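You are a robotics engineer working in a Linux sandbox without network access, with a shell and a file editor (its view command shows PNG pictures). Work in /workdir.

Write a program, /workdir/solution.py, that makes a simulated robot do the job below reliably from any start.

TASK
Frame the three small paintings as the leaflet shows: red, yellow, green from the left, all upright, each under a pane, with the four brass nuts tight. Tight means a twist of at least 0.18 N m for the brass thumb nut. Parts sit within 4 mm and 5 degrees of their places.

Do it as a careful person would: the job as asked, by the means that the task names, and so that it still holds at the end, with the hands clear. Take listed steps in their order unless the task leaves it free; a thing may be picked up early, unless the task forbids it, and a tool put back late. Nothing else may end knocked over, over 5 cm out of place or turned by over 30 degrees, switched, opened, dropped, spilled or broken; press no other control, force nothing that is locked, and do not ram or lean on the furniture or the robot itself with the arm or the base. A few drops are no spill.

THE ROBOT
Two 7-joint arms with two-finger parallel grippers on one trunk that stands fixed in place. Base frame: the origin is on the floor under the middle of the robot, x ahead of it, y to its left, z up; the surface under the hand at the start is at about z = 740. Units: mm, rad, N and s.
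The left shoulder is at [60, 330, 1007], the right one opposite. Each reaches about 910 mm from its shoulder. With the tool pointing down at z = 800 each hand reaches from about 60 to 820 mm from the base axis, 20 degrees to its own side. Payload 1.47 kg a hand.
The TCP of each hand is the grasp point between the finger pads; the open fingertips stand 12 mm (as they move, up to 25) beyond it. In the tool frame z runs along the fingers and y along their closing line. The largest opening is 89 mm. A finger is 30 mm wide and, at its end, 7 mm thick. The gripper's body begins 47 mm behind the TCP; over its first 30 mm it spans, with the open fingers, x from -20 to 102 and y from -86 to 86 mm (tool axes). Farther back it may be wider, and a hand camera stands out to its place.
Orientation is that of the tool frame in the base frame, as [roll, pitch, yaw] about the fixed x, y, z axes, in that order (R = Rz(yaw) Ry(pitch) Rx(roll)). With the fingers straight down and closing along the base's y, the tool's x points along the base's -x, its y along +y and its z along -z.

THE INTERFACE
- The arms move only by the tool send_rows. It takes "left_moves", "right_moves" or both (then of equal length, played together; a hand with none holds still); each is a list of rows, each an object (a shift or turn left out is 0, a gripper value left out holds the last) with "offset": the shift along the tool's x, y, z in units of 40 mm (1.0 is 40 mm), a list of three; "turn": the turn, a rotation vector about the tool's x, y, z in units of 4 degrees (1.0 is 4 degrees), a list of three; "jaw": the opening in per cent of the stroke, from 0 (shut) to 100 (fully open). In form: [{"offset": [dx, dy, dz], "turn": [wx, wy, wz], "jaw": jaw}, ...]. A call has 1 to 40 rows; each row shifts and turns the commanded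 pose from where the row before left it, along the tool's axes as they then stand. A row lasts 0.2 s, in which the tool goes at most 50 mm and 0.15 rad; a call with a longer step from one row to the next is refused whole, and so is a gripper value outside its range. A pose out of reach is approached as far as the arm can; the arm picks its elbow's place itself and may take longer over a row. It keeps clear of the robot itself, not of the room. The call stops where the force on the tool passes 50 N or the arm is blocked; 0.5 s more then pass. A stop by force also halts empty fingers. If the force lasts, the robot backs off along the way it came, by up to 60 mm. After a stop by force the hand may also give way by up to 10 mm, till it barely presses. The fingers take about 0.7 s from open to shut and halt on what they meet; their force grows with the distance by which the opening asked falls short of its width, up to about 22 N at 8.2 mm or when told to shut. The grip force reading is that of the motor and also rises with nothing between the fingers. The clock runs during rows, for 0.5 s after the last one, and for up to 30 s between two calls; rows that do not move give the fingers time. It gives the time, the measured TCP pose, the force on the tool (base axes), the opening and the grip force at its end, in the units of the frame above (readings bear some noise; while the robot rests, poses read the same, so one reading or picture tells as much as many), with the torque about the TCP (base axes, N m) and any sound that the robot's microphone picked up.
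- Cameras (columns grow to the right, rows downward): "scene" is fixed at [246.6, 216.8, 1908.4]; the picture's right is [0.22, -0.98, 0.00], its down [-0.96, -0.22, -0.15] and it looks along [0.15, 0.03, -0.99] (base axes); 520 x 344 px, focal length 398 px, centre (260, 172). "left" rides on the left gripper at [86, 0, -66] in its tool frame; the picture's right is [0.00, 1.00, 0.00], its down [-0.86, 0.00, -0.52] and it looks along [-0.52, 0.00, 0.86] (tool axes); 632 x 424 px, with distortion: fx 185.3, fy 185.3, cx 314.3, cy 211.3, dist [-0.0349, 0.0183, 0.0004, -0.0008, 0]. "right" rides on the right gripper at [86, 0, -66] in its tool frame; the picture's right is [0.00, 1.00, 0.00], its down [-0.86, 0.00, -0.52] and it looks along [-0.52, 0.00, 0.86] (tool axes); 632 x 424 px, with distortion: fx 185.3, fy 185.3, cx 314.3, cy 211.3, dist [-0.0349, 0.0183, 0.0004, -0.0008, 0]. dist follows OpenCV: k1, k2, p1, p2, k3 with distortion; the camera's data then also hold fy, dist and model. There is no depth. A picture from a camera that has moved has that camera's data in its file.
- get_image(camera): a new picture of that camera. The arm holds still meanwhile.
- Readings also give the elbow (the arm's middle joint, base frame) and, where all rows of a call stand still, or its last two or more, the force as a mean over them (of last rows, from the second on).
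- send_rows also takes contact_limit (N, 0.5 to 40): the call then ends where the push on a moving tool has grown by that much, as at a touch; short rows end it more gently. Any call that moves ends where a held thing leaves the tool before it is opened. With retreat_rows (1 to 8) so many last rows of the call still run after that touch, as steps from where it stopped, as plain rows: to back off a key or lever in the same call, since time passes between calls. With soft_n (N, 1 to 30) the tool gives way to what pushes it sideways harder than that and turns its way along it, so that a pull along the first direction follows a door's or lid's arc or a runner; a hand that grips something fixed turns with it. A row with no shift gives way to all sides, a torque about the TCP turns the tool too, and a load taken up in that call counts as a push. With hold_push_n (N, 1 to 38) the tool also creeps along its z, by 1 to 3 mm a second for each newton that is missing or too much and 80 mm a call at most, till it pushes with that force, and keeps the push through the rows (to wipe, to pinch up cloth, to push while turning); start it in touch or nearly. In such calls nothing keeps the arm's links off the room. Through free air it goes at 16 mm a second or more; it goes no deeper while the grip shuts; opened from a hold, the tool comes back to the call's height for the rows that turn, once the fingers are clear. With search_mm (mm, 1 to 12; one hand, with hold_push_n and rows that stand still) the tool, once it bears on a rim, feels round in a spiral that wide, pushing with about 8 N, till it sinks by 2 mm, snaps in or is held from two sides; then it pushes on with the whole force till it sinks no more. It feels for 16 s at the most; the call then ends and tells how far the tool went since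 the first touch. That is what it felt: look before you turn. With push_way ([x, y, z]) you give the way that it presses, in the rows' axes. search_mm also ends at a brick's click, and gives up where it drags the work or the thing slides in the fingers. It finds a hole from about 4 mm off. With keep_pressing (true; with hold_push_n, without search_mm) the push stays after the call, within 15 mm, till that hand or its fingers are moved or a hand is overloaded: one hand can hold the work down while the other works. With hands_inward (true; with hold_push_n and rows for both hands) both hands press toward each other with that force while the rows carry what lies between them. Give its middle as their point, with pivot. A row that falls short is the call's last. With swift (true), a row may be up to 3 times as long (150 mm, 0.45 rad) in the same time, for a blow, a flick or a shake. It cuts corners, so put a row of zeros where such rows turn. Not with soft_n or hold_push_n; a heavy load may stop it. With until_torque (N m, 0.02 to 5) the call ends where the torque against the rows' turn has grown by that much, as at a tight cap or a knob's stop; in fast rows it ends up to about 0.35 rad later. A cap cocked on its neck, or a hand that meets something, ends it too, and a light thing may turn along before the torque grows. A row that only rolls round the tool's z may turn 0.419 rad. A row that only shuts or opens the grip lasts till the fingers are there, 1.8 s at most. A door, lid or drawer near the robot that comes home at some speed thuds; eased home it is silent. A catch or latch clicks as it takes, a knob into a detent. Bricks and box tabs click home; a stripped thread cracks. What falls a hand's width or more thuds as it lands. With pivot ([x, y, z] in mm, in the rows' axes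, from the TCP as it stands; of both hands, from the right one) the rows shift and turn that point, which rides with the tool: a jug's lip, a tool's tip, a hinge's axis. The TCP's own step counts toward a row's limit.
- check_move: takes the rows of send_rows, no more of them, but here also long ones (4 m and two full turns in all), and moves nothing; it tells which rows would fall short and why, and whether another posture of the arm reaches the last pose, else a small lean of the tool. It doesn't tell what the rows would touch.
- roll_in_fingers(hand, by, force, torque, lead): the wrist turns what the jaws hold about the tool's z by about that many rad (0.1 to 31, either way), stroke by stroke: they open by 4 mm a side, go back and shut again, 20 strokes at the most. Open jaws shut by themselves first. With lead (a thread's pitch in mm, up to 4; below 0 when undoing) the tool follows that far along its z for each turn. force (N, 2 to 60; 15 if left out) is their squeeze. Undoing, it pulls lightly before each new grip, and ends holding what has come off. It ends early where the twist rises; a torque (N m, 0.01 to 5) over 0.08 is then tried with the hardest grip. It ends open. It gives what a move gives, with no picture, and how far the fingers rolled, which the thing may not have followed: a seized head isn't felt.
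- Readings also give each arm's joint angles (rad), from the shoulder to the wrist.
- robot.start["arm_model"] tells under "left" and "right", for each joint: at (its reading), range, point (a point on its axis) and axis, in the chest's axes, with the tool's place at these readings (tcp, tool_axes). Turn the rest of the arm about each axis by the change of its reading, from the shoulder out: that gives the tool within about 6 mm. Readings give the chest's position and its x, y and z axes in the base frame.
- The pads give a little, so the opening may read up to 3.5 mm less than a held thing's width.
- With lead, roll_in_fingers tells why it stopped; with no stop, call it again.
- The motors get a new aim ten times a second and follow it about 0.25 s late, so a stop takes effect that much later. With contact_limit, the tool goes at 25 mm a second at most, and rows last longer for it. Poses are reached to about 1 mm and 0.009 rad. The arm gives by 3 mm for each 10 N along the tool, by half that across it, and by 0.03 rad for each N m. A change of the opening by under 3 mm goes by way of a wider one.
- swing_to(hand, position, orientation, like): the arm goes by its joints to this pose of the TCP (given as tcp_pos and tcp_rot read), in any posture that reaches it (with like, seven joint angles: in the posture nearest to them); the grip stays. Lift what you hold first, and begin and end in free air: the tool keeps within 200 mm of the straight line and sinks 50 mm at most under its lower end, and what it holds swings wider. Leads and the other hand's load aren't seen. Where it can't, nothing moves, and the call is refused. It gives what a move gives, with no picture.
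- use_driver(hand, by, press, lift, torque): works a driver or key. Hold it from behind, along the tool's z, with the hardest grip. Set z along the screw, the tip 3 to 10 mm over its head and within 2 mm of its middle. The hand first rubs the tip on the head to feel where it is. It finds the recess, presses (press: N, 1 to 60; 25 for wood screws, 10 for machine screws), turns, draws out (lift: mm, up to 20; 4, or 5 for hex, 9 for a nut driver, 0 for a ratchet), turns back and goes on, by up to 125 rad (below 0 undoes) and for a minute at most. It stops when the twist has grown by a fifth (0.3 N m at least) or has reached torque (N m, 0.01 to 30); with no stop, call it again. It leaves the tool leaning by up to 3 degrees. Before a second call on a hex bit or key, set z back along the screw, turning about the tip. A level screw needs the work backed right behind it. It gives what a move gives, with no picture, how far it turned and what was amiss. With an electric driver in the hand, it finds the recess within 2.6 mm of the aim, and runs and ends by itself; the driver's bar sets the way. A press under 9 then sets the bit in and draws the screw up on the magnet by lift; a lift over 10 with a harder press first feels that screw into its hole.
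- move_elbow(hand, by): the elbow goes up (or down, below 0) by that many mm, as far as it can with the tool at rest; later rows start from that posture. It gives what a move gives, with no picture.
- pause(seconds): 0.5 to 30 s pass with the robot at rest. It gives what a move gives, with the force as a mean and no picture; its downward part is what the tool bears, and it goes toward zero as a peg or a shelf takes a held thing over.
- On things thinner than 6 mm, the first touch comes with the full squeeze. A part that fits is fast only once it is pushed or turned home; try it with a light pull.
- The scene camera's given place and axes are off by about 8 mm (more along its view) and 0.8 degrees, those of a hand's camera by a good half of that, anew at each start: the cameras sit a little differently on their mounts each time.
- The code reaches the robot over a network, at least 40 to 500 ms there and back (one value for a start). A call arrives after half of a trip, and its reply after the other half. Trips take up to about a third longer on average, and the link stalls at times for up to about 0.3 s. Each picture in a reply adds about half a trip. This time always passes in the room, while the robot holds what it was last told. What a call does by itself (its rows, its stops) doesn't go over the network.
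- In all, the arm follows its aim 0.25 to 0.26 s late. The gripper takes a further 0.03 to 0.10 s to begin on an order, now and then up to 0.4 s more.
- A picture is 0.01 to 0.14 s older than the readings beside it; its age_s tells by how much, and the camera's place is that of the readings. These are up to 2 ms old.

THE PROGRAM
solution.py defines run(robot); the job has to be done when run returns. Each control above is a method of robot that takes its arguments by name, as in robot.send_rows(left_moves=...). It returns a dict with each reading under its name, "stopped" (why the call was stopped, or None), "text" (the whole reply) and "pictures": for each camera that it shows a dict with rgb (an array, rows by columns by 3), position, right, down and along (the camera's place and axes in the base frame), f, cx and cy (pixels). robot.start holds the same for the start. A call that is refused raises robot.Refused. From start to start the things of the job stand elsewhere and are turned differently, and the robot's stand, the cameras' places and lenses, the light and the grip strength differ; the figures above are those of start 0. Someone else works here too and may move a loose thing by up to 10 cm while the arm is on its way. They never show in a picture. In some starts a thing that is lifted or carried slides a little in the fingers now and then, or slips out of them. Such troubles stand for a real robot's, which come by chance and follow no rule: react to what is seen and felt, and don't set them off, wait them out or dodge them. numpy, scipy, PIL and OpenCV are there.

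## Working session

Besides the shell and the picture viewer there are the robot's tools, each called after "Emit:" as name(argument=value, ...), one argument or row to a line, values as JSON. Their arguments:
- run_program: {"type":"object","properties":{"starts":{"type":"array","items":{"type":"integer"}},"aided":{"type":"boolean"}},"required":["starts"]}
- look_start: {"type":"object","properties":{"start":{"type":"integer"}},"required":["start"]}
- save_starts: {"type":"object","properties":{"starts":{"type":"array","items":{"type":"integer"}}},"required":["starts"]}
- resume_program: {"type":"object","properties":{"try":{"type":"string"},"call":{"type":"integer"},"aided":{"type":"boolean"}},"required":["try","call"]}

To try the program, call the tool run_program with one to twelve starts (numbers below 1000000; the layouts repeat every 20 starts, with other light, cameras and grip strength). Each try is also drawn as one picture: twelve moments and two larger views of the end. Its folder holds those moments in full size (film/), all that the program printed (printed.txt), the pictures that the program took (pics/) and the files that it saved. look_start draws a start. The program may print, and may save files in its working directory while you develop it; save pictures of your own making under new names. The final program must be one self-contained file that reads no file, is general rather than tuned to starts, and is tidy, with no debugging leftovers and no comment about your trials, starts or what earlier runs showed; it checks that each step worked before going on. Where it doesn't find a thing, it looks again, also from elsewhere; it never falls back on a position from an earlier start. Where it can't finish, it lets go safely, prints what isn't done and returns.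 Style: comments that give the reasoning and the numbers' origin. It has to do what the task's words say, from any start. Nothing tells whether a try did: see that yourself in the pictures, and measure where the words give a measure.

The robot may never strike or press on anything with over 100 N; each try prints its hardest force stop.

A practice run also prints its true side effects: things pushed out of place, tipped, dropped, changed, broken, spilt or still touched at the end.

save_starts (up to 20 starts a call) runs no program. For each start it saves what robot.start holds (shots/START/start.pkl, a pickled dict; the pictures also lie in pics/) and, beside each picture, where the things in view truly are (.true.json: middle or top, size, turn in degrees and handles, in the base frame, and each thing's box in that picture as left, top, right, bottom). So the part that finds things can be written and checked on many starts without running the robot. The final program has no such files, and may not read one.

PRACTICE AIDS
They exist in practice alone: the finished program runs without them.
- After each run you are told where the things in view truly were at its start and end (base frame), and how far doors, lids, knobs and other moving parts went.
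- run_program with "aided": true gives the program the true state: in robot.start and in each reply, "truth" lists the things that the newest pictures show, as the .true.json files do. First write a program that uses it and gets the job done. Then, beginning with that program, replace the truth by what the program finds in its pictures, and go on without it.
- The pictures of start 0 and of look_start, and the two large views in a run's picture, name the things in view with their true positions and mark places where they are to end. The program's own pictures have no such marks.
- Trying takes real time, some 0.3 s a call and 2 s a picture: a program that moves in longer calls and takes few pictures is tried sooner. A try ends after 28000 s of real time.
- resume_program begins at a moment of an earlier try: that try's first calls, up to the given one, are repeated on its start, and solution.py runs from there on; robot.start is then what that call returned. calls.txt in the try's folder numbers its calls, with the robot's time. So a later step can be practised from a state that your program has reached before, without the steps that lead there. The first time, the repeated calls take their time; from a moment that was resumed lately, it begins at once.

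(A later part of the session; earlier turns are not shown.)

```bash
cd /workdir && cut -c1-210 runs/012_start0/trace.txt | head -75
```

```text
  16.2   calibrate left
  31.2     fit dark # [5, 6, 7, 8] sup 0.93 n 702 moved [-0.86  2.43 -0.84] [0.   0.   0.08]
  31.2     fit dark # [5] sup 0.93 n 189 moved [0. 0. 0.] [ 0.  0. -0.]
  31.2     fit dark # [6] sup 0.93 n 166 moved [-0. -0. -0.] [0. 0. 0.]
  31.2     fit dark # [7] sup 0.95 n 158 moved [ 0. -0. -0.] [ 0. -0. -0.]
  31.2     fit dark # [8] sup 0.93 n 188 moved [-0.  0.  0.] [ 0.  0. -0.]
  31.2   calibrate -> [ 3.35 -1.2   2.6 ] [-0.04 -0.33 -0.19] (493.9 169.4 739.2 y4.6 t0.0) TRUE-ERR [-0.1  0.4 -0.8] yaw -0.4 tilt 0
  35.2   calibrate right
  49.8     fit dark # [9, 10, 11, 12] sup 0.93 n 717 moved [0.06 0.16 0.18] [0.   0.   0.07]
  49.8     fit dark # [9] sup 0.93 n 180 moved [-0.  0.  0.] [-0.  0. -0.]
  49.8     fit dark # [10] sup 0.94 n 187 moved [ 0. -0.  0.] [ 0. -0. -0.]
  49.8     fit dark # [11] sup 0.93 n 174 moved [0. 0. 0.] [ 0. -0.  0.]
  49.8     fit dark # [12] sup 0.91 n 175 moved [-0.  0. -0.] [0. 0. 0.]
  49.8   calibrate -> [-0.21 -5.49  3.81] [0.03 0.05 0.27] (494.0 169.5 739.3 y4.7 t0.0) TRUE-ERR [-0.   0.5 -0.7] yaw -0.3 tilt 0
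  49.8 survey -> leaflet (711.2 212.0 744.0 y-7.0 t30.0) red p(489.0 -121.0 751.0 y89.2 t0.0) yello(489.0 -205.0 751.0 y89.2 t0.0) green(492.0 -34.0 751.0 y-90.0 t0.0) windo(483.0 446.0 753.0 y1.7 t0.0) long (4
  49.8 fill ===== red painting [-82.   0.  14.]
  66.8   inspect left red painting (489.0 -121.0 751.0 y89.2 t0.0)
  72.7     measure # [13, 14] (490.9 -119.9 753.8 y89.1 t0.9) sup 0.84 n 121 TRUE-ERR [ 0.9  0.  -0.2] yaw -179.9 tilt 0
  72.7   pick right cost 0.0 grip (0.0 0.0 24.6 y-90.0 t0.0) goal (412.3 162.8 753.3 y4.7 t0.0) seat j [1.881, 0.459, -2.667, 2.395, 0.225, 1.168, -0.913]
  82.4     fit print # [15] sup 1.00 n 72 moved [-0.65  0.79  0.61] [ 0.65 -0.18  0.04]
  85.5     align 3.1s miss 0.95 [0.49 0.13 0.36] [-0.3  -0.08  0.05]
  87.1     feel -> left -0.0 of 6.1 tips 758.6 part  F [0.0, 0.0, -0.8] T [-0.02, 0.0, 0.0] 
  90.0     align 2.9s miss 0.56 [-0.12  0.29 -0.05] [ 0.22 -0.2   0.05]
  91.5     jaw -> 0: w 52.0 f 22 tips 755.7 F [1.2, 0.7, 0.1]
  92.7   insert 
  97.5       fit print # [16] sup 1.00 n 45 moved [0.07 0.39 1.11] [ 0.22  0.22 -0.09]
  97.5         fit dark # [16] sup 0.92 n 145 moved [-0.36 -0.26 -0.  ] [ 0.    0.   -0.03]
  97.5       track_frame -> True (493.7 169.2 739.3 y4.7 t0.0) TRUE-ERR [-0.3  0.2 -0.7] yaw -0.3 tilt 0
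  97.5     sight -> (416.7 118.5 811.9 y4.3 t0.5) TRUE-ERR [-0.3  1.5 -0.1] yaw 0.3 tilt 0 elbow [115.8, -139.2, 1226.6]
 102.1     align 2.0s miss 0.32 [-0.15  0.07 -0.15] [-0.17  0.01 -0.14]
 103.2     feel -> left 2.5 of 3.8 tips 764.3 part [411.1 163.1 764.2] F [0.0, -0.9, 2.2] T [0.01, 0.1, -0.02] 
 106.0     align 2.0s miss 0.47 [-0.15  0.17 -0.25] [ 0.3   0.01 -0.14]
 107.0     feel -> left 3.0 of 3.9 tips 764.9 part [412.2 162.2 764.7] F [1.2, -0.9, 0.1] T [-0.02, -0.01, -0.02] stop
 113.7     align 5.9s miss 0.40 [ 0.01 -0.01  0.25] [-0.22  0.01 -0.14]
 114.8     feel -> left 3.1 of 3.4 tips 764.8 part [412.7 162.9 764.8] F [-0.2, 0.3, 0.7] T [-0.01, -0.01, 0.04] stop
 120.5     align 4.9s miss 0.48 [ 0.12 -0.01  0.25] [ 0.31 -0.1   0.32]
 121.7     feel -> left 3.1 of 3.4 tips 765.0 part [411.3 162.6 764.8] F [-0.1, -0.4, -0.1] T [0.0, -0.03, 0.03] stop
 129.4     align 6.9s miss 0.61 [ 0.21 -0.54 -0.05] [0.01 0.01 0.03]
 130.6     feel -> left 2.4 of 3.7 tips 764.2 part [411.5 163.6 764.1] F [0.0, 1.1, 0.3] T [0.03, 0.02, 0.01] stop
 139.3     align 7.9s miss 0.66 [-0.34 -0.    0.45] [ 0.01 -0.1   0.03]
 140.7     feel -> left 3.0 of 3.2 tips 764.8 part [412.7 162.1 764.7] F [0.4, -1.1, 1.3] T [-0.04, 0.0, 0.01] stop
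 143.8       fit print # [17] sup 1.00 n 44 moved [-0.14  0.06  0.48] [ 0.17 -0.02 -0.03]
 143.8         fit dark # [17] sup 0.92 n 144 moved [ 0.13 -0.17  0.  ] [-0.   -0.    0.02]
 143.8       track_frame -> True (493.8 169.1 739.3 y4.7 t0.0) TRUE-ERR [-0.2  0.1 -0.7] yaw -0.3 tilt 0
 143.8     sight -> (415.7 119.1 810.9 y5.1 t0.1) TRUE-ERR [-0.3  2.1  0.9] yaw 0.1 tilt 0 elbow [115.5, -140.2, 1230.2]
 154.6     align 6.8s miss 0.55 [-0.39  0.27 -0.15] [-0.13  0.07 -0.09]
 155.7     feel -> left 3.2 of 3.7 tips 764.9 part [411.6 161.7 765.4] F [-0.6, -0.1, -0.3] T [-0.06, 0.03, 0.01] stop
 164.5     align 8.0s miss 0.72 [-0.01  0.5  -0.35] [ 0.4  -0.05 -0.09]
 165.6     feel -> left 3.1 of 3.9 tips 764.9 part [412.3 162.5 765.3] F [-0.1, -0.2, 0.9] T [-0.01, -0.04, 0.0] stop
 169.3     align 3.0s miss 0.40 [ 0.3  -0.18  0.14] [-0.13 -0.05 -0.09]
 170.6     feel -> left 3.1 of 3.4 tips 764.8 part [412.8 162.  765.3] F [-0.4, 0.3, 0.0] T [-0.03, 0.0, -0.02] stop
 177.3     align 6.0s miss 0.43 [-0.03  0.29  0.25] [-0.02 -0.05 -0.09]
 178.3     feel -> left 3.0 of 3.3 tips 764.8 part [411.8 162.5 765.2] F [-0.1, -0.6, 0.3] T [-0.01, -0.01, 0.05] stop
 183.0     align 3.9s miss 0.59 [ 0.23  0.07 -0.06] [0.28 0.29 0.2 ]
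 184.3     feel -> left 2.4 of 3.6 tips 764.3 part [412.1 163.4 764.6] F [-0.4, -0.5, 0.3] T [0.0, 0.0, 0.0] stop
 191.9     align 6.8s miss 0.71 [0.02 0.24 0.45] [-0.19 -0.11  0.08]
 193.4     feel -> left 3.1 of 3.1 tips 764.8 part [412.3 161.7 765.3] F [-1.0, -0.4, 1.0] T [-0.01, 0.05, -0.01] stop
 196.8       fit print # [18] sup 1.00 n 43 moved [ 0.34  0.29 -0.01] [-0.   -0.07 -0.03]
 196.8         fit dark # [18] sup 0.93 n 144 moved [-0.05 -0.05 -0.  ] [0.   0.   0.02]
 196.8       track_frame -> True (493.7 169.0 739.3 y4.7 t0.0) TRUE-ERR [-0.3  0.  -0.7] yaw -0.3 tilt 0
 196.8     sight -> (415.6 119.0 809.4 y4.8 t0.2) TRUE-ERR [-0.4  2.   0.4] yaw -0.2 tilt 0 elbow [123.2, -144.4, 1230.5]
 204.4     align 4.9s miss 0.59 [0.42 0.16 0.3 ] [ 0.09 -0.05 -0.1 ]
 205.5     feel -> left 3.0 of 3.2 tips 764.9 part [412.1 162.7 765.2] F [-0.1, -0.4, -0.1] T [-0.02, -0.01, 0.02] stop
 211.2     align 4.9s miss 0.55 [-0.02  0.53 -0.1 ] [ 0.08  0.01 -0.05]
 212.3     feel -> left 3.1 of 3.6 tips 765.0 part [412.6 162.3 765.3] F [-0.4, -0.4, 1.0] T [-0.05, 0.02, 0.02] stop
 215.1     align 2.0s miss 0.45 [-0.02 -0.07  0.4 ] [ 0.08  0.01 -0.05]
 216.5     feel -> left 3.1 of 3.1 tips 765.0 part [412.7 162.4 765.3] F [0.2, 0.4, 1.2] T [-0.01, 0.0, 0.0] stop
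 225.2     align 7.9s miss 1.22 [ 0.52 -0.43 -0.6 ] [ 0.32 -0.05  0.24]
 226.4     feel -> left 3.2 of 4.1 tips 764.9 part [411.4 161.9 765.4] F [0.0, 0.4, -0.3] T [-0.02, -0.03, 0.0] stop
 231.2     align 4.0s miss 0.33 [-0.18  0.07  0.2 ] [0.02 0.06 0.13]
 232.4     feel -> left 2.9 of 3.3 tips 764.8 part [412.  162.7 765.1] F [0.7, 0.7, -0.5] T [-0.01, 0.0, 0.0] stop
 237.1     align 3.9s miss 0.56 [0.01 0.17 0.5 ] [0.02 0.06 0.13]
 238.2     feel -> left 3.0 of 3.0 tips 764.9 part [412.3 161.6 765.2] F [-0.6, -0.1, 1.1] T [-0.03, -0.03, -0.03] stop
 239.0     TROUBLE the red painting does not go into its place
 239.0   TROUBLE the red painting does not go into its place
```

```bash
cd /workdir && for s in 3 13; do grep -v -E "fit dark|align" runs/012_start$s/trace.txt | cut -c1-175 | head -64 | tail -62; echo; done | cut -c3- | head -100
```

```text
40.0   calibrate right
56.3   calibrate -> [0.06 0.7  6.64] [ 0.06 -0.11 -0.38] (586.9 112.3 740.0 y16.0 t0.0) TRUE-ERR [-0.1  0.3  0. ] yaw 0.0 tilt 0
56.3 survey -> leaflet (860.2 172.0 744.0 y-10.0 t30.0) red p(636.0 -175.0 751.0 y89.2 t0.0) yello(636.0 -262.0 751.0 y89.2 t0.0) green(636.0 -88.0 751.0 y-90.0 t0.0) windo(
56.3 fill ===== yellow painting [ 0.  0. 14.]
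56.3   inspect right yellow painting (636.0 -262.0 751.0 y89.2 t0.0)
73.6     measure # [13, 14] (635.7 -261.8 754.6 y90.1 t0.8) sup 0.87 n 125 TRUE-ERR [0.7 0.2 0.6] yaw -179.9 tilt 0
73.6   pick right cost 0.0 grip (0.0 0.0 24.6 y-90.0 t0.0) goal (586.9 112.3 754.0 y16.0 t0.0) seat j [0.672, 0.515, -0.726, 1.885, 0.429, 0.899, -0.244]
79.2     fit print # [15] sup 1.00 n 72 moved [-0.13  0.62  0.68] [ 0.4 -0.3 -0. ]
86.1     feel -> left 0.3 of 6.7 tips 759.6 part  F [0.3, 0.2, -0.2] T [0.0, 0.01, 0.0] 
91.5     jaw -> 0: w 51.9 f 28 tips 756.6 F [-1.0, 0.7, 0.1]
92.9   insert 
98.5       fit print # [16] sup 1.00 n 48 moved [0.07 0.15 0.31] [ 0.28 -0.47 -0.11]
98.5       track_frame -> True (586.9 112.1 740.0 y16.0 t0.0) TRUE-ERR [-0.1  0.1  0. ] yaw 0.0 tilt 0
98.5     sight -> (601.5 70.4 810.8 y15.6 t0.7) TRUE-ERR [-0.5  1.4  1.8] yaw -0.4 tilt 1 elbow [253.4, -160.8, 1159.3]
06.9     feel -> left 4.3 of 4.7 tips 766.8 part [586.8 112.6 765.8] F [0.6, 0.5, 0.4] T [0.0, -0.02, 0.02] stop
15.0     feel -> left 4.3 of 4.5 tips 766.8 part [587.1 112.3 765.8] F [-0.3, 0.3, 0.2] T [-0.05, 0.01, 0.0] stop
23.3     feel -> left 4.2 of 4.2 tips 766.6 part [588.3 111.8 765.7] F [-0.7, 0.0, 1.4] T [-0.02, 0.04, 0.0] stop
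30.6     feel -> left 4.5 of 4.5 tips 767.0 part [586.3 111.5 766. ] F [0.7, -0.4, 0.4] T [-0.03, 0.03, -0.01] stop
38.9     feel -> left 1.7 of 4.0 tips 764.3 part [586.5 112.6 763.2] F [0.8, 2.2, 0.2] T [0.07, -0.06, -0.04] 
40.1     jaw -> 64: w 64.2 f 0 tips 765.5 F [0.8, -1.2, 0.4]
40.1   bed_down 
48.7       feel -> left 6.8 of 14.0 tips 759.5 part  F [-1.0, -0.2, 0.6] T [-0.02, -0.01, -0.03] stop
48.7     touch -> 19.5
48.7 fill ===== red painting [-82.   0.  14.]
48.7   inspect right red painting (636.0 -175.0 751.0 y89.2 t0.0)
56.7     measure # [17, 18] (635.4 -174.7 754.8 y90.0 t0.4) sup 0.92 n 133 TRUE-ERR [0.4 0.2 0.8] yaw -180.0 tilt 0
56.7   pick right cost 0.0 grip (0.0 0.0 24.6 y-90.0 t0.0) goal (508.0 89.5 754.0 y16.0 t0.0) seat j [0.759, 0.534, -0.665, 1.829, 0.403, 0.923, -0.075]
60.5     fit print # [19] sup 1.00 n 72 moved [-0.13  0.74  0.62] [ 0.31 -0.17  0.07]
65.1     feel -> left 0.6 of 6.5 tips 760.2 part  F [0.3, -0.5, -0.2] T [-0.01, -0.01, 0.0] 
69.5     jaw -> 0: w 52.1 f 28 tips 756.3 F [-0.2, -0.4, 0.6]
70.9   insert 
76.4       fit print # [20] sup 1.00 n 48 moved [0.14 0.68 0.08] [ 0.27 -0.52  0.24]
76.4       track_frame -> True (586.8 112.3 740.0 y16.0 t0.0) TRUE-ERR [-0.2  0.3  0. ] yaw -0.0 tilt 0
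76.4     sight -> (521.3 46.8 811.6 y16.0 t0.7) TRUE-ERR [0.2 1.7 1.6] yaw 0.0 tilt 1 elbow [197.5, -182.1, 1224.9]
83.5     feel -> left 4.0 of 4.1 tips 766.6 part [507.4  89.8 765.9] F [0.3, -0.5, 1.1] T [-0.02, 0.02, -0.07] stop
89.4     feel -> left 4.0 of 4.1 tips 766.6 part [507.8  90.  765.9] F [-0.7, -0.8, 0.5] T [-0.06, 0.02, -0.02] stop
97.6     feel -> left 3.9 of 4.5 tips 766.5 part [508.5  90.  765.8] F [-0.1, 0.3, 0.4] T [-0.03, 0.03, -0.03] stop
04.6     feel -> left 3.9 of 4.2 tips 766.5 part [507.   89.4 765.8] F [1.1, 0.0, 0.7] T [-0.03, -0.02, 0.02] stop
14.3     feel -> left 1.8 of 4.5 tips 764.3 part [507.7  90.2 763.7] F [-0.3, 0.3, 0.6] T [0.02, 0.0, 0.02] stop
15.5     jaw -> 64: w 64.0 f 0 tips 766.4 F [-0.1, -0.3, 0.5]
15.5   bed_down 
23.1       feel -> left 5.5 of 14.0 tips 759.4 part  F [-1.0, 0.5, 1.3] T [-0.03, -0.01, 0.0] stop
23.1     touch -> 19.3
23.1 fill ===== green painting [82.  0. 14.]
29.2   inspect left green painting (636.0 -88.0 751.0 y-90.0 t0.0)
35.6     measure # [21, 22] (635.4 -87.8 754.8 y-90.1 t0.4) sup 0.91 n 131 TRUE-ERR [0.4 0.2 0.8] yaw -0.1 tilt 0
35.6   pick left cost 1.9 grip (0.0 -20.0 24.6 y-90.0 t0.0) goal (665.7 134.9 754.0 y16.0 t0.0) seat j [0.946, 1.086, -0.552, 0.834, 0.499, 1.325, 0.529]
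39.6     fit print # [23] sup 1.00 n 72 moved [0.18 0.5  0.6 ] [ 0.32  0.18 -0.04]
46.6     feel -> left -1.0 of 7.3 tips 758.8 part  F [-0.3, -0.3, -0.3] T [0.02, -0.01, -0.02] 
51.9     jaw -> 0: w 0.1 f 22 tips 759.2 F [1.4, 2.6, 6.5]
53.9     jaw -> 66: w 65.5 f 0 tips 763.7 F [-0.4, 0.0, -0.1]
53.9     TROUBLE the fingers did not close on the green painting as they should
53.9   TROUBLE the fingers did not close on the green painting as they should
53.9 fill ===== green painting [82.  0. 14.]
53.9   inspect left green painting (635.9 -88.0 755.4 y-90.2 t0.1)
59.5     measure # [24, 25] (637.4 -84.5 754.7 y-92.3 t0.4) sup 0.95 n 137 TRUE-ERR [ 0.4 -0.6  0.7] yaw -0.3 tilt 0
59.5   pick left cost 1.9 grip (0.0 -20.0 24.6 y-90.0 t0.0) goal (665.7 134.9 754.0 y16.0 t0.0) seat j [0.925, 1.101, -0.529, 0.792, 0.478, 1.34, 0.543]
63.3     fit print # [26] sup 1.00 n 72 moved [-0.07  0.34  0.63] [0.17 0.04 0.02]
70.2     feel -> left -0.7 of 6.8 tips 758.7 part  F [0.6, -0.3, 0.0] T [0.01, 0.03, 0.02] 
75.6     jaw -> 0: w 51.9 f 28 tips 756.4 F [0.7, 0.2, 0.3]
77.0   insert 
82.8       fit print # [27] sup 1.00 n 48 moved [0.22 0.45 0.02] [ 0.41 -0.33 -0.58]

38.9   calibrate right
54.1   calibrate -> [ 2.51 -4.1   4.05] [-0.07  0.21  0.11] (626.4 187.2 739.7 y88.6 t0.0) TRUE-ERR [ 0.4  0.2 -0.3] yaw -0.4 tilt 0
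54.1 survey -> leaflet (792.0 162.0 744.0 y6.0 t30.0) red p(585.0 -124.0 751.0 y89.2 t0.0) yello(585.0 -211.0 751.0 y89.2 t0.0) green(585.0 -40.0 751.0 y-90.0 t0.0) windo(57
54.1 fill ===== red painting [-82.   0.  14.]
70.8   inspect left red painting (585.0 -124.0 751.0 y89.2 t0.0)
77.1     measure # [13, 14] (585.5 -124.8 754.1 y89.9 t0.5) sup 0.81 n 117 TRUE-ERR [0.5 0.2 0.1] yaw 179.9 tilt 0
77.1   pick left cost 2.0 grip (0.0 0.0 24.6 y90.0 t0.0) goal (624.4 105.2 753.7 y88.6 t0.0) seat j [1.011, 1.08, -0.503, 0.831, 0.459, 1.312, 0.618]
85.1     fit print # [15] sup 1.00 n 72 moved [-0.04 -1.55  0.66] [ 0.09  0.01 -0.03]
89.5     feel -> left -0.3 of 7.1 tips 758.6 part  F [0.3, 0.7, 0.1] T [0.0, 0.01, 0.02] 
93.5     jaw -> 0: w 51.9 f 28 tips 756.1 F [-0.3, -0.1, 0.5]
94.9   insert 
02.2       fit print # [16] sup 1.00 n 45 moved [-0.16 -0.69  0.21] [-0.14  0.35 -0.14]
02.2       track_frame -> True (626.7 187.2 739.7 y88.4 t0.0) TRUE-ERR [ 0.7  0.2 -0.3] yaw -0.6 tilt 0
02.2     sight -> (580.1 105.6 810.6 y88.4 t0.6) TRUE-ERR [ 2.1 -0.4  0.6] yaw -0.6 tilt 1 elbow [190.1, 180.8, 1230.1]
14.7     feel -> left 4.3 of 4.4 tips 766.4 part [624.5 105.8 765.3] F [0.5, 1.5, 0.3] T [0.01, 0.02, 0.0] stop
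22.3     feel -> left 4.5 of 4.7 tips 766.8 part [624.3 105.2 765.5] F [0.1, -0.1, 1.2] T [0.03, 0.04, -0.01] stop
32.2     feel -> left 4.2 of 4.3 tips 766.2 part [623.4 105.8 765.2] F [-0.1, 0.0, 1.3] T [0.02, 0.06, -0.02] stop
38.8     feel -> left 1.8 of 4.8 tips 764.1 part [624.7 105.  762.8] F [-1.0, 0.3, 0.8] T [-0.04, 0.05, -0.04] stop
40.0     jaw -> 64: w 63.9 f 0 tips 765.9 F [-0.6, 0.6, 0.1]
40.0   bed_down 
48.4       feel -> left 7.0 of 14.0 tips 759.6 part  F [-0.2, -0.6, -0.1] T [-0.04, 0.0, -0.02] stop
48.4     touch -> 19.9
48.4 fill ===== yellow painting [ 0.  0. 14.]
56.3   inspect right yellow painting (585.0 -211.0 751.0 y89.2 t0.0)
61.3     measure # [17, 18] (585.7 -212.1 754.5 y89.9 t1.6) sup 0.83 n 120 TRUE-ERR [ 0.8 -0.2  0.5] yaw 179.9 tilt 0
61.3   pick right cost 12.0 grip (0.0 0.0 24.6 y-90.0 t0.0) goal (420.0 72.0 740.0 y0.0 t0.0) RELAY j [2.655, -0.538, -2.225, 1.957, -0.541, 0.913, 0.721]
67.7     fit print # [19] sup 1.00 n 72 moved [-0.44  0.5   0.44] [ 0.49 -0.32 -0.04]
73.3     feel -> left -0.3 of 6.2 tips 758.5 part  F [-0.7, 0.0, -0.8] T [-0.01, -0.02, 0.03] 
77.4     jaw -> 0: w 52.2 f 28 tips 755.7 F [0.2, -0.9, 0.7]
78.8   set_down (420.0 72.0 740.0 y0.0 t0.0)
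89.2     feel -> left 8.6 of 16.0 tips 742.3 part [419.8  71.7 740.9] F [0.1, 0.2, -0.4] T [-0.04, 0.0, 0.01] stop
90.2     jaw -> 64: w 64.2 f 0 tips 744.6 F [0.8, -0.2, 0.1]
96.2   inspect left yellow painting (419.8 71.7 740.9 y0.2 t0.1)
01.8     measure # [20, 21] (419.8 69.8 740.1 y0.1 t0.6) sup 0.74 n 106 TRUE-ERR [-0.2 -0.2  0.1] yaw 0.1 tilt 0
01.8   pick left cost 0.0 grip (0.0 0.0 24.6 y90.0 t0.0) goal (626.7 187.2 753.7 y88.4 t0.0) seat j [1.367, 0.34, -0.883, 2.196, 0.391, 0.761, -1.344]
05.7     fit print # [22] sup 1.00 n 72 moved [-0.04 -0.76  0.57] [-0.74 -0.1   0.04]
11.1     feel -> left 0.3 of 6.4 tips 745.0 part  F [1.0, -0.1, 0.3] T [0.01, 0.01, 0.0] 
```

```bash
cd /workdir && ls && wc -l src/* dev/*
```

```text
dev
pics
runs
shots
solution.py
src
start0
view
    86 src/a_geo.py
   159 src/b_shapes.py
   224 src/c_vision.py
   122 src/d_search.py
   159 src/e_hand.py
   240 src/f_room.py
   263 src/g_scout.py
   269 src/h_job.py
    47 dev/armlib.py
     6 dev/build.py
     0 dev/cal0.pkl
    21 dev/cam0.py
    29 dev/col.py
    73 dev/collect.py
     8 dev/data.py
    86 dev/exp10.py
   109 dev/exp9.py
    59 dev/geo1.py
    33 dev/geo2.py
    49 dev/geo3.py
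    16 dev/geo4.py
   104 dev/hook.py
    19 dev/lay.py
    14 dev/t1.py
     7 dev/t2.py
    16 dev/t3.py
     7 dev/t4.py
    32 dev/t5.py
     7 dev/t6.py
    25 dev/t7.py
    23 dev/t8.py
    16 dev/t9.py
    25 dev/tile.py
    41 dev/vt.py
  2394 total
```

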